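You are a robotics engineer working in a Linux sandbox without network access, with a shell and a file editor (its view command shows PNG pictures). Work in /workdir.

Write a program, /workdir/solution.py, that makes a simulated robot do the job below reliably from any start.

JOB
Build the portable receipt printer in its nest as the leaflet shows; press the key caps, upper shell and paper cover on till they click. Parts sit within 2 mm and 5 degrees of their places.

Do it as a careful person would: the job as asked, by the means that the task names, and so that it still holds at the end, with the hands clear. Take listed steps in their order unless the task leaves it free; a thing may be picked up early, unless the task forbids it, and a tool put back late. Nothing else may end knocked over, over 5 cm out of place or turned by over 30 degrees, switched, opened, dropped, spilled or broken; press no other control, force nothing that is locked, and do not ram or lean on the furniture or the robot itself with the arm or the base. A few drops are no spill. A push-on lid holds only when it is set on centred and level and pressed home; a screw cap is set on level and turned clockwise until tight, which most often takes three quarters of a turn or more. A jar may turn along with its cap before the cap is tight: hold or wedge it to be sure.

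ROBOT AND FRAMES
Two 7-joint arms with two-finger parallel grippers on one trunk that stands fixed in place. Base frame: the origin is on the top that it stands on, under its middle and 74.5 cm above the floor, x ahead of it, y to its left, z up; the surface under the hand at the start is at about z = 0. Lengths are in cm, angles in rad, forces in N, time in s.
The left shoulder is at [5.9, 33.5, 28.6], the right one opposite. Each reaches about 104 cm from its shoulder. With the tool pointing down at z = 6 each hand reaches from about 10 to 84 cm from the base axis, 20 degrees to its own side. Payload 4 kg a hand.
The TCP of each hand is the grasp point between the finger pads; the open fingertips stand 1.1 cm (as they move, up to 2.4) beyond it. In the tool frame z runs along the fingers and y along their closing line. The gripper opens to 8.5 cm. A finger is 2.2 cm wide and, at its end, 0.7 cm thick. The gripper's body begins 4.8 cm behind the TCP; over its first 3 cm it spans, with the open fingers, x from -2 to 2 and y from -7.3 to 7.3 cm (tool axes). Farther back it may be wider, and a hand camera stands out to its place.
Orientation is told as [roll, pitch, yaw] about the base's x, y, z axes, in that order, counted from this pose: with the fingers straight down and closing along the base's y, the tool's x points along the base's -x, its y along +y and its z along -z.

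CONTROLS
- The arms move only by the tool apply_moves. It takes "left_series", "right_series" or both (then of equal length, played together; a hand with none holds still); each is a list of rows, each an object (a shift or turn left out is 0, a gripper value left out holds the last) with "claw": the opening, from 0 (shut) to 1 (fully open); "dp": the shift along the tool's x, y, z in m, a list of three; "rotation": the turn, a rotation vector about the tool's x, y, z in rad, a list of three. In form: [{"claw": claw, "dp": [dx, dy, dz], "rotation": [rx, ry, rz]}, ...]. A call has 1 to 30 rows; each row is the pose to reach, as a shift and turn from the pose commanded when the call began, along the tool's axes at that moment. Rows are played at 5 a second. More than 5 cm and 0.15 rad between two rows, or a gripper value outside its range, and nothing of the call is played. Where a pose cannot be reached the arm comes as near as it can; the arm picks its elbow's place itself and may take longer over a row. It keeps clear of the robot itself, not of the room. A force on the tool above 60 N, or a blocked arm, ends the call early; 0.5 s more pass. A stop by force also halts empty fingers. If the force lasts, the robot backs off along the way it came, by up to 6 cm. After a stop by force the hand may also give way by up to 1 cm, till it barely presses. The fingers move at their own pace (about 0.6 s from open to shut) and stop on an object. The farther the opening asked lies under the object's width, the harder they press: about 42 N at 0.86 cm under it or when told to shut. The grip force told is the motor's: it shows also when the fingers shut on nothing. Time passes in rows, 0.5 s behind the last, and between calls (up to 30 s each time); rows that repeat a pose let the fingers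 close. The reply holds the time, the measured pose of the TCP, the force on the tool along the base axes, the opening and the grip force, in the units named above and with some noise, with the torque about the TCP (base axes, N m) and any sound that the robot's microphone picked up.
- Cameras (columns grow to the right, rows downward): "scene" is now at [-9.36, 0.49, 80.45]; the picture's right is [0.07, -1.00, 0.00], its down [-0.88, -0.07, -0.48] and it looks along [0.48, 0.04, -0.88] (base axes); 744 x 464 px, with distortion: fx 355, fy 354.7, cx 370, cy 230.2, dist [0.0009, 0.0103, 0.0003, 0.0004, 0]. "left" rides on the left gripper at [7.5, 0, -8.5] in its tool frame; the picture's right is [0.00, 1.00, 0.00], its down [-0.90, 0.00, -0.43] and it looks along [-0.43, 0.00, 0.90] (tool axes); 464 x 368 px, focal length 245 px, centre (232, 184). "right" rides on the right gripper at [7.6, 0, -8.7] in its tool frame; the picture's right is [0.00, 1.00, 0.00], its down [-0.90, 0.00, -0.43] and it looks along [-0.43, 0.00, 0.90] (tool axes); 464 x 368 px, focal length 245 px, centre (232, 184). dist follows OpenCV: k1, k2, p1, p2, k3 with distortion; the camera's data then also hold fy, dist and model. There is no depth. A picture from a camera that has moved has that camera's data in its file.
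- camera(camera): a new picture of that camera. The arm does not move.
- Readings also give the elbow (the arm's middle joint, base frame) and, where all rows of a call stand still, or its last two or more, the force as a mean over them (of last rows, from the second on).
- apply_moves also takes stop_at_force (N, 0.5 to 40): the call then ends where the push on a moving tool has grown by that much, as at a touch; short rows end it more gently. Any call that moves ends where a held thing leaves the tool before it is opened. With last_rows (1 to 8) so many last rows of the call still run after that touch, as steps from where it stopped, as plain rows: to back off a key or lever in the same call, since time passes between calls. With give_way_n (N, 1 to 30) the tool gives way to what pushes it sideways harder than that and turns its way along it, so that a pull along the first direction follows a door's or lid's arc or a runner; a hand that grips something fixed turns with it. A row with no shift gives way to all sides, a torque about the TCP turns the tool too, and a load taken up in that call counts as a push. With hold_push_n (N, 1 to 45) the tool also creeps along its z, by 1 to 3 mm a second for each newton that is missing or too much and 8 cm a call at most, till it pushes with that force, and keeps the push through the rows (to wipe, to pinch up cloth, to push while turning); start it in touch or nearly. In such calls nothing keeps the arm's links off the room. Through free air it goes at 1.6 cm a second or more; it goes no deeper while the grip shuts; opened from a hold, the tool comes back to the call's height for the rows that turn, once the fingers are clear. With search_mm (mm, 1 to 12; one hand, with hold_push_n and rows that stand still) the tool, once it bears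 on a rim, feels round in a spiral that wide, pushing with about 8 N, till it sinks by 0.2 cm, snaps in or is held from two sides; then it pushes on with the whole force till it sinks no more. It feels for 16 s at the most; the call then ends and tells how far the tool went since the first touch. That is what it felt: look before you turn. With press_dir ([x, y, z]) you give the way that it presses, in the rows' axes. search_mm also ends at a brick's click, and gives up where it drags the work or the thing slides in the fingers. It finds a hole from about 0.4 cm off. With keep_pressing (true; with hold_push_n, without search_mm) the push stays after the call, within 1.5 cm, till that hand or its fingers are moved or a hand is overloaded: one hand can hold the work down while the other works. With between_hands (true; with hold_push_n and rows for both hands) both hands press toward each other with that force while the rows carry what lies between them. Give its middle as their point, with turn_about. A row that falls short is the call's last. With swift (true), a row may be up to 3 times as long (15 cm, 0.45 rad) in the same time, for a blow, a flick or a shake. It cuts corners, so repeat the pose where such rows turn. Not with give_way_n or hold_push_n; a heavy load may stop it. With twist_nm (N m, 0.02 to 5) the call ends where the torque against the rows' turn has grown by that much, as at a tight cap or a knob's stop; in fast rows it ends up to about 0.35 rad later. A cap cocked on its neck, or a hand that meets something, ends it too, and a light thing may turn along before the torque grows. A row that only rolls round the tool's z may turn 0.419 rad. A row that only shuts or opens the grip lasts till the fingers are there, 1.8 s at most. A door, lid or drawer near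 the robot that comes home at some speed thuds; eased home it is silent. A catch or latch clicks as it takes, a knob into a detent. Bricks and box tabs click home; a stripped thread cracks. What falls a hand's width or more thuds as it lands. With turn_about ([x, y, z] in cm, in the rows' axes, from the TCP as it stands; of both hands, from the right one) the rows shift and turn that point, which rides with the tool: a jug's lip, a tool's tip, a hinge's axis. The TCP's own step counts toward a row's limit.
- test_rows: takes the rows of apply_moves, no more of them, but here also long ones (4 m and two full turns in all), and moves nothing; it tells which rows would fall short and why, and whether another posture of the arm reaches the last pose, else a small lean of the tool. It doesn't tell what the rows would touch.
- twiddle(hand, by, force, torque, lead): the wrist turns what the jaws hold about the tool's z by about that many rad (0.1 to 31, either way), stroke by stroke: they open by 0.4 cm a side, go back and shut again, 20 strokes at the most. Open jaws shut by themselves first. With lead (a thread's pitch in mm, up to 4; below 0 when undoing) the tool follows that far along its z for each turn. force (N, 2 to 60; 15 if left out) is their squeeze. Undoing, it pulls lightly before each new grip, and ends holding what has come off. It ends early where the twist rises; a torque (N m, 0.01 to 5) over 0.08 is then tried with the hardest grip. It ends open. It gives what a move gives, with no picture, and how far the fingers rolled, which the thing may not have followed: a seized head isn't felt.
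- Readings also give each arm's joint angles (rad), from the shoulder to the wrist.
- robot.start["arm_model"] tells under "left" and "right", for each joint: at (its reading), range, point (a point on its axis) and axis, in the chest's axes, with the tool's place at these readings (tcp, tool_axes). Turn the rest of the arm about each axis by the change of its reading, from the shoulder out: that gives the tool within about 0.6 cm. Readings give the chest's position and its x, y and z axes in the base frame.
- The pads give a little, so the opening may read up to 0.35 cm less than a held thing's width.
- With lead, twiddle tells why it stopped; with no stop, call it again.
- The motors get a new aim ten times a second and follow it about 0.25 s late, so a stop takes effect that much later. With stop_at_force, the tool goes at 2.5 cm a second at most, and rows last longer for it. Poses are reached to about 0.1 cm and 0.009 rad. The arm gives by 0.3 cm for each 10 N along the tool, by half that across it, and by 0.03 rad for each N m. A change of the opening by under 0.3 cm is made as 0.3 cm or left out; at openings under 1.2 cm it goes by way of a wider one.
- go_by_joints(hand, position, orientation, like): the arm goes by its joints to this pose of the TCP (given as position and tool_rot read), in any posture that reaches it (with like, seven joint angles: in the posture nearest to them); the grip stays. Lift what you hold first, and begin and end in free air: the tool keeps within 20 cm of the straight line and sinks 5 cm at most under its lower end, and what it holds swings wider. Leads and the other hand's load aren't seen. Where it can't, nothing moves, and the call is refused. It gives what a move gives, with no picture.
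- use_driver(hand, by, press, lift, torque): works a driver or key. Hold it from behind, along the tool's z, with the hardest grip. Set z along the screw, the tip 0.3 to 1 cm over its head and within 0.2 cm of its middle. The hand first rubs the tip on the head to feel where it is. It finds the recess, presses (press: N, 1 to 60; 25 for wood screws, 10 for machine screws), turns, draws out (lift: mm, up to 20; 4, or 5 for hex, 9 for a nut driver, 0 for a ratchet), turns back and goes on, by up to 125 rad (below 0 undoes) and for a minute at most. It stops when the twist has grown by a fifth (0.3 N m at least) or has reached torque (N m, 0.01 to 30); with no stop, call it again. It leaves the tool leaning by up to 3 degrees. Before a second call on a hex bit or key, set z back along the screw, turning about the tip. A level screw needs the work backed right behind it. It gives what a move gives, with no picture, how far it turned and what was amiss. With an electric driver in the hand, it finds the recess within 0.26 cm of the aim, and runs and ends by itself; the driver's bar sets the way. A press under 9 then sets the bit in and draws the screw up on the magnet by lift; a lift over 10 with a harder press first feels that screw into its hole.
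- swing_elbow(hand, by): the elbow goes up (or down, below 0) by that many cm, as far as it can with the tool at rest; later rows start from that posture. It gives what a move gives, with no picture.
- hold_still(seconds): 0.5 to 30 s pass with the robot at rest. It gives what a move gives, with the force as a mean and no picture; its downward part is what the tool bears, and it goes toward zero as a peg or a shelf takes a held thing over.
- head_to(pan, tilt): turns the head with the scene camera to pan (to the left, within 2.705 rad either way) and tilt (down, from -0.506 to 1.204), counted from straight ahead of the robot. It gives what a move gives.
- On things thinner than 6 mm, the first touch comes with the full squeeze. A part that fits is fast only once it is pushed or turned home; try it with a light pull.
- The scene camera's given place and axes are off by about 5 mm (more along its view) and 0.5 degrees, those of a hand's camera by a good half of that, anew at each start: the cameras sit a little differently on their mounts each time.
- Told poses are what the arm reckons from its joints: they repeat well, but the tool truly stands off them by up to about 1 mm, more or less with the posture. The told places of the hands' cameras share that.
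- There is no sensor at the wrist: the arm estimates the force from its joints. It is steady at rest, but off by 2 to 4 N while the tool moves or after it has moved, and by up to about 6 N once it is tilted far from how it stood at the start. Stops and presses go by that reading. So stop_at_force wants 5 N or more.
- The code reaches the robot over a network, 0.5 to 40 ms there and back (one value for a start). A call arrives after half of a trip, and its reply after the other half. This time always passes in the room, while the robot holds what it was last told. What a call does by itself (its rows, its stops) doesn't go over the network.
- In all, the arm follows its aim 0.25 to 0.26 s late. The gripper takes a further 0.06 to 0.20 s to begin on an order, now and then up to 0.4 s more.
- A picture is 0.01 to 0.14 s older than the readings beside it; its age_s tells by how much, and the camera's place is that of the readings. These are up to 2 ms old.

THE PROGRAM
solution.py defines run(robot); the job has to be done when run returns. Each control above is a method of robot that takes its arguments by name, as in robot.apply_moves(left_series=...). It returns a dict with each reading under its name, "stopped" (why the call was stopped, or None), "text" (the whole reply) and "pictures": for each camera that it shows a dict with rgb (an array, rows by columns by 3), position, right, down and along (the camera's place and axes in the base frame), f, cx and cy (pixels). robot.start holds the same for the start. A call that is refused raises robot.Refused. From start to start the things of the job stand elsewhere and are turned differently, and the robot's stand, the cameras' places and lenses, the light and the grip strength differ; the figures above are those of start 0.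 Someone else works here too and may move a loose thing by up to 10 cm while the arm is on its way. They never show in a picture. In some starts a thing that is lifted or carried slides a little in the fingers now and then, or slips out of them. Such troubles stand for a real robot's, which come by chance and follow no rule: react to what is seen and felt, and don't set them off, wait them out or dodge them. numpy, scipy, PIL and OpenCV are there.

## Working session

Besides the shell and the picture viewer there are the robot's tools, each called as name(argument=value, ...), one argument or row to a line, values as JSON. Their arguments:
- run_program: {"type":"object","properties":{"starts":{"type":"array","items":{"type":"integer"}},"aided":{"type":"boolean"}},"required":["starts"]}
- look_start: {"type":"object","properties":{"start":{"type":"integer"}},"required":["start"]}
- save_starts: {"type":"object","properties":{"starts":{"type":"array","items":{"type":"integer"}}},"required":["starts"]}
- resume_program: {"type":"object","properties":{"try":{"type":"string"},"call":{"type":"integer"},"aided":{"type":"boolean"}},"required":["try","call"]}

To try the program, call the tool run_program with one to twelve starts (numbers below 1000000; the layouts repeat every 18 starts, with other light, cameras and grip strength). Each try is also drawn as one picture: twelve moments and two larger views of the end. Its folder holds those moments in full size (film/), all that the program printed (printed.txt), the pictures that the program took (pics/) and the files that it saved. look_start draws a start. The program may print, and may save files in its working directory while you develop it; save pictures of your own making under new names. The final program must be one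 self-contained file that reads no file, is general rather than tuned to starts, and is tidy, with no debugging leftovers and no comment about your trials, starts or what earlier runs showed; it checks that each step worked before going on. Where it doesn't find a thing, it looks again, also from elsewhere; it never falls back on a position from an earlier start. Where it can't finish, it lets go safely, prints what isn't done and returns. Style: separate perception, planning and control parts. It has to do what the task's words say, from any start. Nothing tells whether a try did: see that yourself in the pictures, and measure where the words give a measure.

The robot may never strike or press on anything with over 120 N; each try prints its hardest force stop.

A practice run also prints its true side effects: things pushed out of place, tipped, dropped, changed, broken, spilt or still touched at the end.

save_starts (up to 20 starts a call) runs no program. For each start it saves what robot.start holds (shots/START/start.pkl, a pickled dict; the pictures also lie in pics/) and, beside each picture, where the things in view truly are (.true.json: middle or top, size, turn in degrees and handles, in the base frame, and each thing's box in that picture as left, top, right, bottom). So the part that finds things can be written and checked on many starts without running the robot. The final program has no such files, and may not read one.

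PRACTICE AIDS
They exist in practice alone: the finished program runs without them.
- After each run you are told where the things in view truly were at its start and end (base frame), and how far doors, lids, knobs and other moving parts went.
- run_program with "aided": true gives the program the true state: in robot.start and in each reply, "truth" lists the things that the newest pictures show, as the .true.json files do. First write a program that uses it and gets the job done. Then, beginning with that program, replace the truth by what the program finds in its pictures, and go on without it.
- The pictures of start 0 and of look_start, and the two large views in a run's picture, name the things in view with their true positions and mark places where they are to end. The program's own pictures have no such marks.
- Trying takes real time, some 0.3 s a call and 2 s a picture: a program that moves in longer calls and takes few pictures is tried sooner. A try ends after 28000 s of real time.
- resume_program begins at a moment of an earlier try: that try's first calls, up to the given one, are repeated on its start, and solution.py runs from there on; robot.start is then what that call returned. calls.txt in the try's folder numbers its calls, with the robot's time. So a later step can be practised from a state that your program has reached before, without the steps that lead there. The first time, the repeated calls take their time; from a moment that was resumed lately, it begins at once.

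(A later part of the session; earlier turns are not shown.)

```bash
cd /workdir && cat src/a_head.py src/d_plan.py
```

```text
"""Builds the portable receipt printer in its nest, in the order of the leaflet.

Lengths are in cm, angles in rad, forces in N. A pose is a 4 x 4 matrix in the base frame.
The file has five parts: models of the things, perception, planning, control, and the job.
"""
from collections import namedtuple
from itertools import chain, islice, product
from operator import itemgetter

import cv2
import numpy as np
from scipy.spatial.distance import cdist
from scipy.spatial.transform import Rotation

PI = np.pi
SIDES = ("left", "right")
FINGERS_DOWN = np.diag([-1.0, 1.0, -1.0, 1.0])
CORNERS = np.array(list(product((-1, 1), repeat=3)), float)
first = itemgetter(0)


class Trouble(Exception):
    """A step did not work."""


class Missing(Trouble):
    """A part was not found, though it was looked for everywhere."""


def pose_at(x=0.0, y=0.0, z=0.0, yaw=0.0, pitch=0.0, roll=0.0):
    pose = np.eye(4)
    pose[:3, :3] = Rotation.from_euler("xyz", [roll, pitch, yaw]).as_matrix()
    pose[:3, 3] = x, y, z
    return pose


def shifted(pose, shift):
    out = pose.copy()
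    out[:3, 3] += shift
    return out


def raised(pose, height):
    return shifted(pose, [0.0, 0.0, height])


def twisted(pose, twist):
    """The pose after a shift and a turn (a rotation vector) along its own axes."""
    step = np.eye(4)
    step[:3, :3] = Rotation.from_rotvec(twist[3:]).as_matrix()
    step[:3, 3] = twist[:3]
    return pose @ step


def inverse(pose):
    return np.linalg.inv(pose)


def twist_between(a, b):
    step = inverse(a) @ b
    return np.r_[step[:3, 3], Rotation.from_matrix(step[:3, :3]).as_rotvec()]


def placed(pose, points):
    return np.asarray(points, float) @ pose[:3, :3].T + pose[:3, 3]


def heading(pose):
    return np.arctan2(pose[1, 0], pose[0, 0])


def levelled(pose, height):
    return pose_at(*pose[:2, 3], height, heading(pose))


def is_toppled(pose):
    return bool(pose[2, 2] < 0.75)


def wrapped(angle):
    return (angle + PI) % (2 * PI) - PI


def unit(v):
    return v / np.maximum(np.linalg.norm(v, axis=-1, keepdims=True), 1e-9)



# ======================================================================== planning

UPPER_ARM, FOREARM, WRIST_TO_TCP = 42.1, 31.5, 31.0
CRUISE = 6.6            # the fingers and what they hold travel at least this high
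LEANS = (-0.7, 0.8)     # how far the hand can lean at the bench, with its camera down and up
POLAR_SCALE = np.array([40.0, 1.0, 1.0, 12.0, 30.0, 30.0])      # how far the hand moves with each part of a polar pose

# How a part is taken: the tool's pose in the part's frame, the opening to come with, where the tool takes it
# and where it puts it. `goal` is the part's pose there; `final` tells whether that is its seat.
Plan = namedtuple("Plan", "cost side grip hold opening pick goal final")
# A part in the hand, with its pose in the tool frame.
Load = namedtuple("Load", "name pose grip")


def box_gap(boxes, pose, shape, place):
    """The least gap between boxes that stand at `pose` and a thing at `place`."""
    centres, halves = boxes
    relative = inverse(pose) @ place
    turn = relative[:3, :3] if shape.fold else np.eye(3)
    offsets = placed(relative, shape.centres)[None] - centres[:, None]
    own = np.abs(offsets) - halves[:, None] - (shape.halves @ np.abs(turn).T)[None]
    other = np.abs(offsets @ turn) - shape.halves[None] - (halves @ np.abs(turn))[:, None]
    return np.maximum(own.max(-1), other.max(-1)).min()


def thing_gap(name, pose, other, place):
    return box_gap((SHAPES[name].centres, SHAPES[name].halves), pose, SHAPES[other], place)


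def ground_gap(tool, opening):
    """How high the fingertips are above the bench, or the rest of the hand above a margin."""
    centres, halves = hand_boxes(opening)
    return (placed(tool, centres)[:, 2] - halves @ np.abs(tool[2, :3]) - 0.8 * (centres[:, 2] < -5)).min()


def attitude(hold):
    """How a part that is held this way can be set down: as nearly upright as the hand's camera and body allow."""
    lean = np.clip(np.arctan2(hold[2, 0], -hold[2, 2]), *LEANS)
    up = hold[:3, :3] @ [np.sin(lean), 0, -np.cos(lean)]
    return twisted(np.eye(4), np.r_[0, 0, 0, unit(np.cross(up, [0, 0, 1])) * np.arccos(np.clip(up[2], -1, 1))])


def sphere_gaps(spheres, shape, place):
    """For each set of spheres (rows of x, y, z, radius), the least gap to the box round a thing."""
    outside = np.abs(placed(inverse(place), spheres[..., :3]) - shape.middle) - shape.half
    return (np.linalg.norm(np.maximum(outside, 0), axis=-1) - spheres[..., 3]).min(-1)


def mutual_gaps(spheres, others):
    distances = cdist(spheres[..., :3].reshape(-1, 3), others[:, :3]) - others[:, 3]
    return (distances.min(1).reshape(spheres.shape[:-1]) - spheres[..., 3]).min(-1)


def beads(a, b, radius, count):
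    """Spheres along the line from a to b."""
    centres = np.moveaxis(np.linspace(np.asarray(a, float), np.asarray(b, float), count), 0, -2)
    return np.concatenate([centres, np.full(centres.shape[:-1] + (1,), radius)], -1)


TRUNK = np.concatenate([beads((-10, 0, 1), (0, 0, 2.5), 4.8, 3), beads((-9, 0, 8.5), (4.8, 0, 9.5), 3.0, 7),
                        beads((-1.5, 0, 12), (-15, 0, 62), 2.3, 20)])


def hand_spheres(opening, load=None):
    """Spheres round the hand, in the tool frame, and round its load."""
    w = opening / 2
    spheres = [(-1, 0, -11, 4.6), (0, 0, -17, 4.6), (0, 0, -24, 4.4), (7.4, 0, -10.5, 3.8)]
    for s in (-1, 1):
        spheres += [(0, s * (w + 0.5), 0.8, 1.6), (0, s * (w + 1.3), -2.4, 2.5), (0, s * (3.6 + 0.22 * w), -6.6, 3.1),
                    (6.3, s * 2.2, -15.4, 3.4)]
    if load:
        shape = SHAPES[load.name]
        radius = max(shape.half[2], 0.4 * shape.half[:2].max())
        for corner in CORNERS[::2]:
            spheres.append((*placed(load.pose, shape.middle + corner * np.maximum(shape.half - 0.7 * radius, 0)), radius))
    return np.array(spheres, float)


OPEN_HAND = hand_spheres(FULL_OPENING)


class Limb:
    """An arm's geometry with its elbow up.

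    A polar pose holds the wrist's bearing and distance from the arm's foot, the TCP's height, the tool's yaw
    from that bearing (its winding, which can't pass through 0 or a full turn), and its pitch and roll.
    """

    def __init__(self, start, side):
        points = np.array(start["arm_model"][side]["point"]) @ np.array(start["chest axes"]) + start["chest position"]
        self.shoulder = np.r_[points[0, :2], points[1, 2]]
        self.column = np.concatenate([beads(self.shoulder * [1, 1, 0], self.shoulder, 4.8, 9), [[*self.shoulder, 6.0]]])

    def polar(self, tool):
        x, y, _ = tool[:3, 3] - WRIST_TO_TCP * tool[:3, 2] - self.shoulder
        roll, pitch, yaw = Rotation.from_matrix((tool @ FINGERS_DOWN)[:3, :3]).as_euler("xyz")
        return np.array([np.arctan2(y, x), np.hypot(x, y), tool[2, 3], (yaw - np.arctan2(y, x)) % (2 * PI), pitch, roll])

    def tools(self, polar):
        bearing, distance, height, winding, pitch, roll = np.atleast_2d(polar).T
        tools = np.tile(np.eye(4), (len(bearing), 1, 1))
        tools[:, :3, :3] = Rotation.from_euler("xyz", np.c_[roll, pitch, bearing + winding]).as_matrix() @ FINGERS_DOWN[:3, :3]
        wrist = self.shoulder[:2] + distance[:, None] * np.c_[np.cos(bearing), np.sin(bearing)]
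        tools[:, :3, 3] = np.c_[wrist + WRIST_TO_TCP * tools[:, :2, 2], height]
        return tools

    def spans(self, tools):
        return tools[..., :3, 3] - WRIST_TO_TCP * tools[..., :3, 2] - self.shoulder

    def slack(self, tools):
        """How far the wrist is from the nearest and the farthest that it can be from the shoulder."""
        length = np.linalg.norm(self.spans(tools), axis=-1)
        return np.minimum(length - 24.6, 72.3 - length)

    def elbows(self, tools):
        span = self.spans(tools)
        length = np.linalg.norm(span, axis=-1, keepdims=True)
        along = np.minimum((UPPER_ARM ** 2 - FOREARM ** 2 + length ** 2) / (2 * length), UPPER_ARM)
        upward = unit([0, 0, 1] - unit(span) * unit(span)[..., 2:])
        return self.shoulder + unit(span) * along + upward * np.sqrt(UPPER_ARM ** 2 - along ** 2)

    def lean(self, tools):
        """How far the elbow is ahead of the shoulder. With the upper arm upright, the joints may wind up."""
        return ((self.elbows(tools) - self.shoulder)[..., :2] * unit(self.spans(tools)[..., :2])).sum(-1)

    def spheres(self, tools, hand, elbow=None):
        """Spheres round the hand and the moving links, for each of the tool's poses."""
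        span, elbow = self.spans(tools), self.elbows(tools) if elbow is None else elbow
        centres = np.einsum("...ij,kj->...ki", tools[..., :3, :3], hand[:, :3]) + tools[..., None, :3, 3]
        radii = np.broadcast_to(hand[:, 3:], centres.shape[:-1] + (1,))
        return np.concatenate([np.concatenate([centres, radii], -1), beads(self.shoulder + span, elbow, 5.0, 7),
                               beads(elbow, 0.85 * self.shoulder + 0.15 * np.asarray(elbow), 5.6, 7)], -2)

    def rows(self, corners):
        """Tool poses along the polar corners, each within a row's length of the one before."""
        dense = np.concatenate([np.linspace(a, b, 120) for a, b in zip(corners, corners[1:])])
        tools = self.tools(dense)
        shifts = np.linalg.norm(np.diff(tools[:, :3, 3], axis=0), axis=1)
        turns = Rotation.from_matrix(tools[:-1, :3, :3].transpose(0, 2, 1) @ tools[1:, :3, :3]).magnitude()
        way = np.r_[0, np.cumsum(np.maximum(shifts / 4.6, turns / 0.135) + 1e-9)]
        marks = np.linspace(0, way[-1], int(way[-1]) + 2)[1:]
        return self.tools(np.stack([np.interp(marks, way, column) for column in dense.T], 1))


class Planner:
    """Chooses grips, places and ways that are clear of the things on the bench and of the robot."""

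    def __init__(self, start, things):
        self.things = things
        self.limbs = {side: Limb(start, side) for side in SIDES}
        self.bench = BenchMap([limb.shoulder for limb in self.limbs.values()])
        self.dice = np.random.default_rng(0)
        self.failures = []      # poses of the tool at which something did not work

    # ---- clearance

    def room(self, skip=None):
        return self.bench.room([(SHAPES[name], pose) for name, pose in self.things.items() if name != skip])

    def toll(self, load):
        """A function of the tool's poses: the cost of having a load there. It is safest over the bare bench."""
        shape, room = SHAPES[load.name], self.room()

        def toll(tools):
            below = (tools @ load.pose @ [*shape.middle, 1]) * [1, 1, 0, 0]
            gaps = [room(below), sphere_gaps(below[:, None], SHAPES["nest"], self.things["nest"])]
            return [1, 3] @ np.maximum(1 - np.array(gaps) / (0.8 * shape.radius + 1), 0)
        return toll

    def top_near(self, point, reach, skip=None):
        """The height of the tallest of the low things within reach of a point."""
        return max((placed(pose, SHAPES[name].corners)[:, 2].max() for name, pose in self.things.items()
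                    if name not in (skip, *TALL) and sphere_gaps(np.array([[*point[:2], 1, reach]]), SHAPES[name], levelled(pose, 0)) < 0),
                   default=0.0)

    def room_gaps(self, spheres):
        gaps = np.full(spheres.shape[:-2], 50.0)
        for name in set(TALL) & set(self.things):
            gaps = np.minimum(gaps, sphere_gaps(spheres, SHAPES[name], self.things[name]))
        return np.minimum(gaps, self.wall_gaps(spheres))

    def wall_gaps(self, spheres):
        if "leaflet" not in self.things:
            return np.full(spheres.shape[:-2], 50.0)
        leaflet = self.things["leaflet"]
        return sphere_gaps(spheres, WALL, pose_at(*leaflet[:2, 3], yaw=heading(leaflet)))

    def body_gaps(self, side, spheres, other_arm=None):
        body = [TRUNK, self.limbs[other_side(side)].column] + ([] if other_arm is None else [other_arm])
        return np.minimum(mutual_gaps(spheres, np.concatenate(body)), mutual_gaps(spheres[..., :-14, :], self.limbs[side].column))

    def bench_gap(self, boxes, pose, skip, reach=16.0):
        """The least gap between boxes at `pose` and the things on the bench, but for the one to skip."""
        gaps = [box_gap(boxes, pose, SHAPES[name], place) for name, place in self.things.items() if name != skip
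                and np.linalg.norm((placed(place, SHAPES[name].middle) - pose[:3, 3])[:2]) < reach + SHAPES[name].radius]
        return min(gaps, default=10.0)

    def strain(self, side, tool, opening=FULL_OPENING):
        """What it costs an arm to work at this pose and above it; infinite where it can't."""
        limb = self.limbs[side]
        tools = np.array([tool, raised(tool, CRUISE)])
        slack = limb.slack(tools).min()
        bearing, _, _, winding, _, _ = limb.polar(tool)
        if slack < 0 or abs(bearing) > 2.9:
            return np.inf
        spheres = limb.spheres(tools, hand_spheres(opening))
        body, wall = self.body_gaps(side, spheres).min(), self.wall_gaps(spheres).min()
        if body < 0 or wall < 0.5:
            return np.inf
        failures = sum(np.abs((tool - failure) * [3, 3, 3, 1]).max() < 0.7 for failure in self.failures)
        return (shortfall(slack, 3, 1.5) + shortfall(body, 4, 3) + shortfall(wall, 10, 2) + 4 * failures
                + shortfall(PI - abs(winding - PI), 0.45, 4) + 0.008 * np.linalg.norm(limb.spans(tool)))

    def widest(self, side, tool, opening):
        """The full opening, which leaves the camera the best view, if there is room for it at a pose; else the given one."""
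        spheres = self.limbs[side].spheres(tool, OPEN_HAND)
        return FULL_OPENING if min(self.body_gaps(side, spheres), self.room_gaps(spheres)) > 2 else opening

    # ---- grips

    def holds(self, name, tilts, seating):
        """The part's grips, each with its cost and the tool's pose in the part's frame."""
        shape = SHAPES[name]
        for (rank, grip), flip, tilt in product(enumerate(shape.grips), (0, PI)[:1 + (shape.fold == 1)], tilts):
            corner = 1.1 * abs(np.sin(tilt))
            clear_below = not seating and grip.width > 2 * shape.half[int(grip.direction > 0)] - 0.4
            height = max(grip.tip, corner + 0.1 - shape.rests[0]) if clear_below else grip.tip + corner
            tip = pose_at(grip.x, grip.y, height, grip.direction - PI / 2 + flip, tilt)
            cost = 0.5 * rank + 5 * abs(tilt) + (grip.risk if seating else 0.0)
            if np.isfinite(cost):
                yield cost, grip, tip @ FINGERS_DOWN @ pose_at(z=-fingertip(grip.width))

    def righting_holds(self, name):
        """Holds for a toppled part. The best lean one way, so that the part stands up when the hand leans the other."""
        shape, pose = SHAPES[name], self.things[name]
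        middle = placed(pose, shape.middle)
        lines = pose[:3, :3].T if shape.fold else np.array([[0, 0, 1], unit(np.cross(pose[:3, 2], [0, 0, 1])), pose[:3, 2]])
        # A lean, the fingers' depth below the middle, and how far they stand to one side of it.
< truncated lines 327-341 >
...dth) > 0.04 else np.inf
            if not np.isfinite(strain):
                continue
            shut_gap = self.bench_gap(hand_boxes(grip.width), tool, name) + 0.2
            for spare in spares if shut_gap > least else ():
                opening = min(grip.width + spare, FULL_OPENING)
                gap = min(shut_gap, self.bench_gap(hand_boxes(opening), tool, name))
                if gap > least:
                    found.append((strain + shortfall(gap, 0.9, 2.5) + 0.6 * (spares[0] - spare), pose @ turn, opening))
        return sorted(found, key=first)

    def seat_of(self, name):
        seat = SHAPES[name].seat
        return self.things[seat.host] @ seat.pose

    def seat_near(self, name):
        """The pose in its seat that a part is at, but for what pictures can't tell apart; None if it is elsewhere."""
        for turn in SHAPES[name].turns:
            shift, angle = offset(SHAPES[name], self.seat_of(name) @ turn, self.things[name])
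            if shift < 0.3 and angle < 0.08:
                return self.seat_of(name) @ turn

    def seatings(self, name):
        """For each hold with which a hand can seat the part: the plans that lack only the pick. Upright holds if possible."""
        found = []
        for tilts in ((0.0,), (0.2, -0.2, 0.35, -0.35)):
            for side, (cost, grip, hold) in product(SIDES, self.holds(name, tilts, True)):
                puts = self.stands(name, raised(self.seat_of(name), grip.release), side, grip, hold, (0.5,), -0.1)
                found += [[Plan(cost + put[0], side, grip, hold, None, None, put[1], True) for put in puts[:8]]] if puts else []
            if any(plans[0].cost < 5 for plans in found):
                break
        return found

    def picks(self, name, pose, side, grip, hold):
        """Where the tool can take a part. Inside the printer the fingers have little room."""
        widest = min(grip.width + 1.8, FULL_OPENING)
        found = self.stands(name, pose, side, grip, hold, (1.8, 1.0), 0.2, widest)
        if not found and np.linalg.norm(pose[:2, 3] - self.things["nest"][:2, 3]) < 9:
            return self.stands(name, pose, side, grip, hold, (0.6,), -0.2, widest)
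        return found

    def swing(self, side, tool, other_tool):
        return abs(self.limbs[side].polar(tool)[3] - self.limbs[side].polar(other_tool)[3])

    def direct(self, name, pose, seatings):
        """Plans that take the part from `pose` straight to its seat."""
        plans = []
        for puts in seatings:
            side, grip, hold = puts[0][1:4]
            for (cost, part, opening), put in product(self.picks(name, pose, side, grip, hold)[:12], puts):
                cost += put.cost + 0.15 * self.swing(side, part @ hold, put.goal @ hold)
                plans.append(put._replace(cost=cost, opening=opening, pick=part @ hold))
        return plans

    def free_spots(self, name, room):
        """Places on the bare bench that may have room for the part and the fingers; roomy ones near the nest first."""
        nest, shape = self.things["nest"][:3, 3], SHAPES[name]
        points = np.c_[pixel_grid((-42, -42), (43, 43), 3).reshape(-1, 2) + nest[:2], np.zeros(29 ** 2)]
        spheres = np.c_[points, np.full(len(points), shape.radius)][:, None]
        body = np.concatenate([TRUNK, *(limb.column for limb in self.limbs.values())])
        apart = np.minimum(self.room_gaps(spheres + [0, 0, 0, 6]), mutual_gaps(spheres, body) - 5)
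        gaps = np.minimum(room(points) - shape.radius, apart)
        possible = np.minimum(room(points) - shape.half[:2].min(), apart) > 1.2
        nearest = np.min([np.linalg.norm(points - limb.shoulder * [1, 1, 0], axis=1) for limb in self.limbs.values()], axis=0)
        spots, wanted = [], 10 if len(shape.lies) > 1 else 5     # standing a toppled part up takes more room
        for k in np.argsort(shortfall(gaps, wanted, 60) + np.linalg.norm(points - nest, axis=1) + 20 * (nearest < 27)):
            if possible[k] and all(np.linalg.norm(points[k] - spot) > 6 for spot in spots):
                spots.append(points[k])
        return spots[:10]

    def stops(self, name, seatings):
        """Poses for a part on the bench, each with its cost. Given seatings, it must be able to go on to its seat."""
        shape, room = SHAPES[name], self.room(name)
        footprint = np.c_[pixel_grid((-1, -1), (1.1, 1.1), 0.25).reshape(-1, 2), np.zeros(81)] * shape.half
        for rank, spot in enumerate(self.free_spots(name, room)):
            for yaw in np.arange(0, 2 * PI / shape.fold, PI / 4) if shape.fold else [0.0]:
                pose = shape.lying(*spot[:2], yaw, 0.0)
                if room(placed(pose, footprint)).min() < 1.0:
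                    continue
                onward = min((plan.cost for plan in self.direct(name, pose, seatings)), default=np.inf) if seatings else 0.0
                if np.isfinite(onward):
                    yield onward + 0.2 * rank, pose

    def leeway(self, plan, goal):
        """For a part that is not yet set down upright: what it costs to take it again, leaning the other way."""
        if goal[2, 2] > 0.95:
            return 0.0
        again = min((goal @ plan.hold @ pose_at(pitch=way * np.ptp(LEANS)) for way in (-1, 1)), key=lambda tool: tool[2, 2])
        return min(self.strain(plan.side, again), 6.0)

    def via_bench(self, name, picks, seatings=()):
        """Completes plans that end with the part in the hand: it is set down at a handy place. The cheapest first."""
        plans = []
        for onward, stop in self.stops(name, seatings) if picks else ():
            for plan in picks:
                pose = stop @ attitude(plan.hold)
                pose = raised(pose, max(-SHAPES[name].bottom(pose), 0.1 - ground_gap(pose @ plan.hold, plan.grip.width)))
                for put_cost, goal, _ in self.stands(name, pose, plan.side, plan.grip, plan.hold, (1.0,))[:2]:
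                    swing = self.swing(plan.side, plan.pick, goal @ plan.hold)
                    cost = plan.cost + put_cost + onward + self.leeway(plan, goal) + 0.15 * swing
                    plans.append(plan._replace(cost=cost, goal=goal))
            if len(plans) > 24 * len(picks):
                break
        return sorted(plans, key=first)

    def staged(self, name, seatings):
        """Plans that take the part by any grip, if need be with the tool tilted, and set it down at a handier place."""
        pose = self.things[name]
        holds = chain(self.holds(name, (0.0, 0.25, -0.25, 0.5, -0.5, *LEANS), False),
                      self.righting_holds(name) if is_toppled(pose) else ())
        picks = [Plan(cost + stand[0], side, grip, hold, stand[2], stand[1] @ hold, None, False)
                 for side, (cost, grip, hold) in product(SIDES, holds) for stand in self.picks(name, pose, side, grip, hold)[:4]]
        return self.via_bench(name, sorted(picks, key=first)[:8], seatings)

    def drags(self, name):
        """Ways to drag a part off the printer's side under shut fingers: (cost, side, the tool's pose on top of it, shift)."""
        shape, nest, found = SHAPES[name], self.things["nest"], []
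        middle = placed(inverse(nest) @ self.things[name], shape.middle)
        outside = np.abs(middle[:2]) - SHAPES["lower shell"].half[:2]
        outward = np.sign(middle) * (np.arange(3) == outside.argmax())
        touch = placed(nest, middle + max(1.25 - outside.max(), 0) * outward)
        way, top = nest[:3, :3] @ outward, placed(self.things[name], shape.corners)[:, 2].max()
        for side, flip in product(SIDES, (0, PI)) if -0.5 * shape.radius < outside.max() < 2.5 + shape.radius else ():
            tool = pose_at(*touch[:2], top + fingertip(0), np.arctan2(way[1], way[0]) + flip) @ FINGERS_DOWN
            shift = way * (shape.radius + 3)
            found.append((self.strain(side, tool, 0.0) + self.strain(side, shifted(tool, shift), 0.0), side, tool, shift))
        return sorted((drag for drag in found if np.isfinite(drag[0])), key=first)

    def neighbours(self, name, loose):
        """The loose parts with their gaps to this one or to its seat, the closest first."""
        gaps = [(min(thing_gap(name, pose, other, self.things[other]) for pose in (self.things[name], self.seat_of(name))), other)
                for other in loose if other != name]
        return sorted(gaps)

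    # ---- viewpoints

    def viewpoints(self, side, point, height, winding):
        """Tool poses from which the hand's camera sees a point of the bench, with their costs; best near `winding`."""
        found = []
        for yaw, offset in product(np.arange(12) * PI / 6, (0.0, -6.0, 4.0, -10.0)):
            tool = pose_at(*point[:2], height, yaw) @ FINGERS_DOWN @ pose_at(x=offset)
            limb = self.limbs[side]
            room = self.room_gaps(limb.spheres(tool, OPEN_HAND))
            cost = (self.strain(side, tool) + shortfall(room, 6, 6) + shortfall(limb.lean(tool), 9, 4)
                    + 0.25 * abs(offset) + abs(limb.polar(tool)[3] - winding))
            if np.isfinite(cost) and room > 1.5:
                found.append((cost, tool))
        return sorted(found, key=first)

    def porches(self, side, load, now, over):
        """Tool poses beside the nest from which a load goes the last bit to its seat, which lies under `over`."""
        toll, limb, found = self.toll(load), self.limbs[side], []
        for angle, distance in product(np.arange(8) * PI / 4, (6, 8, 10, 12)):
            tool = shifted(over, pose_at(yaw=heading(over) + angle)[:3, 0] * distance)
            spheres = limb.spheres(np.linspace(tool, over, 4), hand_spheres(load.grip.width, load))
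            room, body = self.room_gaps(spheres[0]), self.body_gaps(side, spheres[:3]).min()
            cost = (self.strain(side, raised(tool, -3)) + shortfall(room, 6, 6) + shortfall(body, 3, 6) + 2 * toll(tool[None])[0]
                    + 0.3 * distance + 0.08 * np.linalg.norm((tool - now)[:2, 3]))
            if np.isfinite(cost) and room > 1.5:
                found.append((cost, tool))
        return [tool for _, tool in sorted(found, key=first)[:9:3]] + [over]

    def sweep(self, point):
        """Points all over the work area; first those that are near the given one or have not been seen bare."""
        points = np.c_[pixel_grid((-45, -45), (46, 46), 15).reshape(-1, 2), np.zeros(49)]
        points = placed(self.things["nest"], points[np.linalg.norm(points, axis=1) < 51] + [*self.dice.uniform(-7, 7, 2), 0])
        points = points[self.room_gaps(np.c_[points, np.ones(len(points))][:, None]) > 2]
        return points[np.argsort(np.linalg.norm(points - point, axis=1) + 5 * self.room()(points))]

    # ---- ways

    def detours(self, limb, ends, floor, load, count=400):
        """Polar poses to go by between two ends, those that make the cheapest way first."""
        between = ends[0] + self.dice.random((count, 1)) * (ends[1] - ends[0])
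        anywhere = between.copy()
        anywhere[:, :4] = self.dice.uniform([ends[:, 0].min() - 0.4, 22, floor, 0.6],
                                            [ends[:, 0].max() + 0.4, 62, floor + 25, 2 * PI - 0.6], (count, 4))
        points = np.choose(self.dice.choice(4, (count, 6), p=[0.2, 0.2, 0.2, 0.4]), [*ends, between, anywhere])
        points[0] = ends.mean(0)
        costs = polar_distance(points, ends[:, None])
        if load:
            legs = np.linspace(ends[:, None], points, 12)
            costs *= 1 + self.toll(load)(limb.tools(legs.reshape(-1, 6))).reshape(12, 2, count).mean(0)
            costs += points[:, 2] - floor
        return points[np.argsort(costs.sum(0))]

    def ways(self, side, start, goal, opening, load, floor, other_arm):
        """Clear ways between two polar poses, as tool poses, with the TCP above `floor` between them; roomy ones first."""
        limb, hand, ends = self.limbs[side], hand_spheres(opening, load), np.array([start, goal])
        ends[:, 2] = np.maximum(ends[:, 2], floor)

        def margins(tools):
            spheres = limb.spheres(tools, hand)
            return np.array([limb.slack(tools), limb.lean(tools), self.body_gaps(side, spheres, other_arm),
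                             self.room_gaps(spheres)])

        anchors = limb.tools([start, goal, *ends])
        tightest = margins(anchors)[:, None] - 0.3

        def clear(polar, wanted):
            """Near its ends, a way may be as tight as they are."""
            tools = limb.tools(polar)
            allowed = (tightest + 0.08 * cdist(tools[:, :2, 3], anchors[:, :2, 3])).min(-1)
            return (margins(tools) >= np.minimum(allowed, np.c_[wanted])).all(0)

        def joins(a, b, wanted):
            return clear(np.linspace(a, b, int(polar_distance(a, b) / 2.5) + 2), wanted).all()

        for wanted in ([0, 7, 3.0, 2.5], [0, 1, 1.5, 1.8]):
            trees, points = [[[end]] for end in ends], self.detours(limb, ends, floor, load)
            for point in points[clear(points, wanted)][:120]:
                routes = []
                for tree in trees:
                    nearest = sorted(tree[1:], key=lambda route: polar_distance(route[-1], point))[:2]
                    for route in islice((route for route in [tree[0], *nearest] if joins(route[-1], point, wanted)), 1):
                        tree.append([*route, point])
                        routes.append(route)
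                if len(routes) == 2:
                    yield limb.rows([start, *routes[0], point, *routes[1][::-1], goal])

    def parking(self, side, now, busy):
        """Polar poses for an idle arm that are clear of the room and of the `busy` spheres, the handiest first."""
        limb, bearings, stances = self.limbs[side], np.linspace(-2.7, 2.7, 19), ((32, 13), (25, 10.5), (40, 24))
        polar = np.array([(bearing, distance, height, np.clip(now[3], 1.0, 2 * PI - 1.0), 0, 0)
                          for bearing, (distance, height) in product(bearings, stances)])
        spheres = limb.spheres(limb.tools(polar), OPEN_HAND)
        gaps = np.minimum(self.room_gaps(spheres) - 2, self.body_gaps(side, spheres))
        sectors = np.cumsum(self.wall_gaps(spheres).reshape(len(bearings), -1).max(1) < -2)     # the wall parts them
        in_sector = np.repeat(sectors == sectors[np.abs(bearings - now[0]).argmin()], len(stances))
        costs = (shortfall(mutual_gaps(spheres, busy), 16, 20) + shortfall(gaps, 8, 8) + 0.7 * np.abs(polar[:, 0] - now[0])
                 + 3 * (polar[:, 0] * np.sign(limb.shoulder[1]) < -0.7))
        return [polar[k] for k in np.argsort(costs) if gaps[k] > 2 and in_sector[k]]


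def polar_distance(a, b):
    return np.linalg.norm((a - b) * POLAR_SCALE, axis=-1)


def other_side(side):
    return SIDES[1 - SIDES.index(side)]


def shortfall(value, wanted, weight):
    """A cost that grows from 0 to `weight` as the value falls from what is wanted to 0."""
    return weight * np.maximum(1 - value / wanted, 0) ** 2
```

```bash
cd /workdir && sed -n 1,330p src/f_job.py
```

```text
# ======================================================================== the job

GOOD_FIT, CLEAR_FIT = 0.42, 0.5
LANDMARKS = ("nest", "upper shell", "lower shell", "board", "printer module", "battery")
# How far a thing may be from where it is expected: along and about the three axes.
IN_NEST = np.array([0.15, 0.15, 0.02, 0.002, 0.002, 0.012])
IN_SEAT = np.array([0.2, 0.2, 0.1, 0.01, 0.01, 0.03])
IN_HAND = np.array([0.25, 0.06, 0.15, 0.004, 0.04, 0.012])


class Lookout:
    """Keeps the places of the things up to date, and goes looking for those that are missing."""

    def __init__(self, robot, planner, mover):
        self.robot, self.planner, self.mover = robot, planner, mover
        self.things, self.bench = planner.things, planner.bench
        self.seated = []
        self.sure = set()           # the things that a hand camera has seen where they are thought to be
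        self.fallen = set()         # the parts that may not be standing level
        self.leads = {}             # other places where the head camera may have seen a thing
        self.overview = None

    @property
    def loose(self):
        return [name for name in STEPS if name in self.things and name not in self.seated]

    def around(self, point, reach, *skipped):
        """The things near a point, as (shape, pose) pairs."""
        return [(SHAPES[name], pose) for name, pose in self.things.items() if name not in (*skipped, "board rest")
                and np.linalg.norm(pose[:2, 3] - point[:2]) < reach + SHAPES[name].radius]

    def beside(self, name):
        return self.around(self.things[name][:3, 3], SHAPES[name].radius + 4, name)

    # ---- with the head camera

    def read_overview(self, picture):
        """Takes the things that have no place yet from a picture of the whole bench."""
        view = View(picture)
        view.hide_spheres(TRUNK)
        for arm in self.mover.arms.values():
            view.hide_spheres(np.concatenate([arm.spheres, arm.limb.column]))
        view.balance(np.array([25.0, 0, 0]), 45)
        for name in SEARCH_ORDER:
            if name not in self.things and (name == "nest" or "nest" in self.things):
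                finds = [find for find in sightings(view, name, self.things) if name not in STEPS or self.may_lie(name, find[1])]
                self.leads[name] = [pose[:3, 3] for _, pose in finds[:4]]
                if finds and finds[0][0] > (0.2 if name in STEPS else 0.25):
                    self.things[name] = finds[0][1]
            if name in TALL and name in self.things:
                view.hidden |= view.outlines([(SHAPES[name], self.things[name])])
            if name == TALL[-1] and "leaflet" in self.things:
                view.hidden |= view.outlines([(BACKGROUND, levelled(self.things["leaflet"], 0))])
        self.bench.add(view)
        self.overview = view

    def look_round(self, pan):
        self.robot.head_to(pan=float(pan), tilt=1.15)
        self.read_overview(self.robot.camera(camera="scene")["pictures"]["scene"])

    def survey(self):
        """Finds the nest and the room, measures how the hand cameras sit, and has a close look at each part."""
        self.read_overview(self.robot.start["pictures"]["scene"])
        for arm in self.mover.arms.values():
            arm.raise_elbow()
        for pan in (0.0, 0.9, -0.9):
            if "nest" not in self.things:
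                self.look_round(pan)
        if "nest" not in self.things:
            raise Trouble("the nest is nowhere to be seen")
        self.bench.supports += list(placed(self.things["nest"], [(-30, 20, 0), (30, 20, 0)]))
        for arm in self.mover.arms.values():
            self.calibrate(arm)
        if not any("nest" in self.sure or self.inspect_nest() for _ in range(4)):
            raise Trouble("the nest can't be made out")
        for name in sorted(STEPS, key=lambda name: name not in self.things):
            if name not in self.sure:
                self.find(name)

    # ---- with the hand cameras

    def views_round(self, arm, point, height, dearest):
        """Pictures of a point from three sides, if the hand can take them all at a cost below the given one."""
        windings = (1.4, PI, 2 * PI - 1.4)[::1 if arm.polar[3] < PI else -1]
        choices = [self.planner.viewpoints(arm.side, point, height + rise, winding) for winding, rise in zip(windings, (0, 7.5, 0))]
        if not all(tools and tools[0][0] < dearest for tools in choices):
            return []
        return [arm.look() for tools in choices if any(self.mover.visit(arm, tool) for _, tool in tools[:3])]

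    def calibrate(self, arm):
        """Finds how the hand's camera sits, from three views of a large thing."""
        for name in (name for name in LANDMARKS if name in self.things):
            views = self.views_round(arm, self.things[name][:3, 3], 9.5, 4)
            if len(views) < 3:
                continue
            twist, found = calibrate(views, SHAPES[name], self.things[name], 0.3 if name == "nest" else PI, self.beside(name))
            if found.quality > 0.55:
                arm.mount = twisted(arm.mount, twist)
                self.settle(name, found.pose)
                if name == "nest" and facing(views, found.pose) is not found.pose:
                    self.things["nest"] = facing(views, found.pose)
                    self.things["leaflet"] = leaflet_pose(self.overview, self.things["nest"])
                self.refresh(views[1])
                return

    def inspect_nest(self):
        shape, guess = SHAPES["nest"], self.things["nest"]
        view = self.view_of(guess[:3, 3])
        found = view and best_fit(view, shape, matches(view, shape, guess, 2.5, 0.2), self.beside("nest"))
        if found and found.quality > CLEAR_FIT:
            self.settle("nest", levelled(found.pose, 0.0))
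        return "nest" in self.sure

    def settle(self, name, pose):
        """Notes where a hand camera has seen a thing. The first such thing shows how far the head camera is off."""
        if not self.sure and name in self.things:
            error = (pose - self.things[name])[:3, 3] * [1, 1, 0]
            self.things.update({other: shifted(place, error) for other, place in self.things.items()})
            self.overview.camera = shifted(self.overview.camera, error)
        self.things[name] = pose
        self.sure.add(name)
        self.bench.supports.append(pose[:3, 3])
        if name == "board" and pose[2, 3] > 1 and "board rest" not in self.things:
            self.things["board rest"] = raised(pose, -pose[2, 3])

    def may_lie(self, name, pose):
        """Whether there is room for a thing at a pose. The leaflet's pictures and its lower edge can look like parts."""
        x, y, _ = placed(inverse(levelled(self.things["leaflet"], 0)), pose[:3, 3])
        return (y < (14 if abs(x) > 22 else -1.5)
                and all(thing_gap(name, pose, other, self.things[other]) > -0.35 for other in self.sure - {name} if other in self.things))

    def spot(self, view, name, point, reach=12.0):
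        """Looks in a picture for a loose thing near a point, and notes its pose. Tells how well it fits, else 0."""
        shape, others = SHAPES[name], self.around(point, reach + 4, name, *set(STEPS) - self.sure)
        fits = [best_fit(view, shape, search(view, shape, point, reach, others), others)]
        if name in self.things:
            fits.append(best_fit(view, shape, [(1.0, self.things[name])], others))
        fits = [found for found in fits if found.count > 9]
        if name in self.sure and name in self.things:
            again = fit(view, shape, self.things[name], others)
            fits += [again] * int(again.count > 6 and offset(shape, self.things[name], again.pose)[0] < 0.4)
        fits = [found for found in fits
                if found.quality > CLEAR_FIT and view.share(shape, found.pose) > 0.45 and self.may_lie(name, found.pose)]
        best = max(fits, key=lambda found: found.quality, default=Fit(None, 0.0, 0))
        if fits:
            self.settle(name, best.pose)
        return best.quality

    def refresh(self, view, skip=None):
        """Checks the loose things that should be in full view, and follows those that have been moved."""
        self.bench.add(view)
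        for name in (*self.loose, "cradle"):
            shape, pose = SHAPES[name], self.things.get(name)
            if name in (skip, *self.fallen) or pose is None or view.share(shape, pose) < 0.9 or view.depth(pose[:3, 3]) > 30:
                continue
            if name not in self.sure or fit(view, shape, pose, self.beside(name)).quality < GOOD_FIT:
                if not self.spot(view, name, pose[:3, 3], 12.0 if name in self.sure else 4.0):
                    self.sure.discard(name)

    def has_moved(self, view, name):
        shape, pose = SHAPES[name], self.things[name]
        found = fit(view, shape, pose, self.beside(name))
        return found.quality < 0.3 or np.abs(placed(found.pose, shape.corners) - placed(pose, shape.corners)).max() > 0.25

    def view_of(self, point):
        """A picture of a point of the bench from the hand that gets there best. One that is there already turns."""
        choices = []
        for arm in self.mover.arms.values():
            distance, winding = np.linalg.norm(arm.tool[:2, 3] - point[:2]), arm.polar[3]
            winding += np.copysign(2.0, PI - winding) * (distance < 7)
            choices += [(cost + 0.04 * distance, arm, tool) for cost, tool in self.planner.viewpoints(arm.side, point, 15, winding)[:3]]
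        for _, arm, tool in sorted(choices, key=first):
            if self.mover.visit(arm, tool):
                return arm.look()

    def haunts(self, name):
        """Points at which to look for a part: where it was, where the head camera may see it, and then everywhere."""
        last = self.things.get(name, self.things["nest"])[:3, 3]
        if name in self.things:
            yield from (last, last)
            del self.things[name]
        for pan in (None, np.arctan2(last[1], last[0] + 16)):
            if pan is not None:
                self.mover.withdraw(last)
                self.look_round(pan)
            yield from (point for point in self.leads.pop(name, []) if np.linalg.norm(point - last) > 4)
            self.things.pop(name, None)
        yield from self.planner.sweep(last)

    def lose(self, name):
        """Notes that a part has fallen or been knocked, near where it was."""
        self.sure.discard(name)
        self.fallen.add(name)

    def examine(self, name, point, reach):
        """Finds from three sides how a part lies that may have toppled, or come to rest on other things."""
        shape, views = SHAPES[name], []
        top = self.planner.top_near(point, reach + shape.radius, name)
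        arms = sorted(self.mover.arms.values(), key=lambda arm: np.linalg.norm(arm.tool[:2, 3] - point[:2]))
        for dearest, arm in product((4, np.inf), arms):
            views += self.views_round(arm, point, max(top + 6, 9.5), dearest) if len(views) < 2 else []
        found = len(views) > 1 and any_pose(views, shape, point, reach, top, self.around(point, reach + 4, name))
        if not found or found.quality < GOOD_FIT:
            return False
        level = levelled(found.pose, min(shape.rests, key=lambda rest: abs(rest - found.pose[2, 3])))
        if np.abs(placed(level, shape.corners) - placed(found.pose, shape.corners))[:, 2].max() < 0.3:
            self.fallen.discard(name)
        self.things[name] = found.pose if name in self.fallen else level
        self.sure.add(name)
        return True

    def retrieve(self, view, name, point, quality, dropped_here):
        """Makes sure of a fallen part, which the picture shows standing level with the given quality."""
        shape = SHAPES[name]
        if quality and (quality > 0.65 and len(shape.lies) == 1 or not self.examine(name, self.things[name][:3, 3], 1.0)):
            self.fallen.discard(name)
        if quality or dropped_here and self.in_bay(view, name):
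            return True
        finds = search(view, shape, point, 14.0, self.around(point, 18, name))[:1]
        leads = [(pose[:3, 3], 1.5) for score, pose in finds if score > (0.08 if dropped_here else 0.2)] + [(point, 2.5)] * dropped_here
        return any(self.examine(name, lead, reach + 0.2 * shape.radius) for lead, reach in leads)

    def find(self, name):
        """Looks for a loose part till a hand camera has seen it clearly."""
        self.sure.discard(name)
        for count, point in enumerate(self.haunts(name)):
            view = self.view_of(point)
            if view:
                found = self.spot(view, name, point, 14.0)
                self.refresh(view, name)
                if self.retrieve(view, name, point, found, count == 0) if name in self.fallen else found:
                    return True
        return False

    # ---- at the nest

    def in_hand(self, arm):
        """The arm's load as it is known, or as a picture shows it where it has clearly slid in the fingers."""
        name, pose, grip = arm.load
        shape, expected = SHAPES[name], arm.tool @ pose
        if shape.radius < 4 or shape.clear:     # such a part shows too few edges between the fingers
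            return arm.load
        view, others, tips = arm.look(), self.around(expected[:3, 3], 12), arm.tool @ pose_at(z=fingertip(grip.width))
        for doubt, least in ((1.0, 0.55), (2.5, 0.6)):
            found = fit(view, shape, expected, others, doubt * IN_HAND, tips)
            if found.quality > least and found.count > 40:
                shift, angle = offset(shape, expected, found.pose)
                return Load(name, inverse(arm.tool) @ found.pose, grip) if shift > 0.25 or angle > 0.04 else arm.load
        return arm.load

    def align(self, view, *bodies):
        """Measures the nest together with all that is in it. The bodies, (shape, pose) pairs, may hide some of that."""
        nest, group = self.things["nest"], ["nest", *self.seated]
        riders = [(SHAPES[name], self.things[name]) for name in self.seated]
        found = fit(view, SHAPES["nest"], nest, [*bodies, *self.around(nest[:3, 3], 14, *group)], IN_NEST, riders=riders)
        if found.quality > GOOD_FIT:
            change = levelled(found.pose, nest[2, 3]) @ inverse(nest)
            self.things.update({name: change @ self.things[name] for name in group})

    def measure_host(self, view, host):
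        self.align(view)
        found = fit(view, SHAPES[host], self.things[host], self.beside(host), 0.4 * IN_NEST)
        if found.quality > GOOD_FIT and found.count > 50:
            self.things[host] = levelled(found.pose, self.things[host][2, 3])

    def in_bay(self, view, name):
        """Whether a part lies sunk in its bay, where it shows no edges but only its bright top."""
        shape, seat = SHAPES[name], SHAPES[name].seat
        if seat.lead < shape.top or seat.host not in self.seated:
            return False
        home = self.planner.seat_of(name)
        top = view.project(placed(home, [(x * shape.half[0], 0, shape.top) for x in (-0.6, 0, 0.6)]))
        if np.linalg.norm((home - self.things[name])[:2, 3]) > 4 or sample(view.balanced, top).min() < 0.7:
            return False
        self.things[name] = home
        return True

    def in_seat(self, view, name, turn):
        """Whether a part that has been let go is in its seat; None where the picture doesn't tell."""
        shape, seat = SHAPES[name], SHAPES[name].seat
        self.align(view, (shape, self.things.pop(name)))
        self.things[name] = wanted = self.things[seat.host] @ seat.pose @ turn
        if seat.lead > shape.top:
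            return self.in_bay(view, name) or None
        found = fit(view, shape, wanted, self.beside(name), IN_SEAT)
        if found.quality < 0.58 * found.count / (found.count + 4) or found.count < 8:
            return False if found.quality < 0.5 and found.count > 60 else None
        shift, angle = offset(shape, wanted, found.pose)
        fits = shift < 0.3 and angle < 0.08
        self.things[name] = levelled(found.pose, wanted[2, 3]) if fits else found.pose
        return fits

    def confirm(self, arm, name, turn):
        """Checks a part that was felt to go home. It is believed to be there unless it is seen to be elsewhere."""
        view, point = arm.look(), self.things[name][:3, 3]
        verdict = self.in_seat(view, name, turn)
        if verdict is None:
            view = self.view_of(point) or view
            verdict = self.in_seat(view, name, turn)
        if verdict is None:
            verdict = not self.spot(view, name, point, 14.0) or np.linalg.norm(self.things[name][:3, 3] - point) < 0.3
        return verdict


class Job:
    """Mounts the parts one by one."""

    def __init__(self, robot):
        self.things = {}
        self.planner = Planner(robot.start, self.things)
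        self.mover = Mover(robot, self.planner)
        self.lookout = Lookout(robot, self.planner, self.mover)
        self.arms, self.seated = self.mover.arms, self.lookout.seated
        self.busy_side = None
        self.previewed = None, None

    # ---- choosing what to do

    def plans(self, name, due):
        """The plans for a part, the best first. One that is due goes to its seat; after a fall rather by way of the bench."""
        def cost(plan):
            arm = self.arms[plan.side]
            return plan.cost + 0.2 * abs(arm.limb.polar(plan.pick)[3] - arm.polar[3]) + (plan.side != self.busy_side)

        seatings = self.planner.seatings(name) if due else []
        plans = [plan._replace(cost=plan.cost + 30 * (name in self.lookout.fallen))
                 for plan in self.planner.direct(name, self.things[name], seatings)]
        if min(map(cost, plans), default=np.inf) > 8 and (seatings or not due):
```

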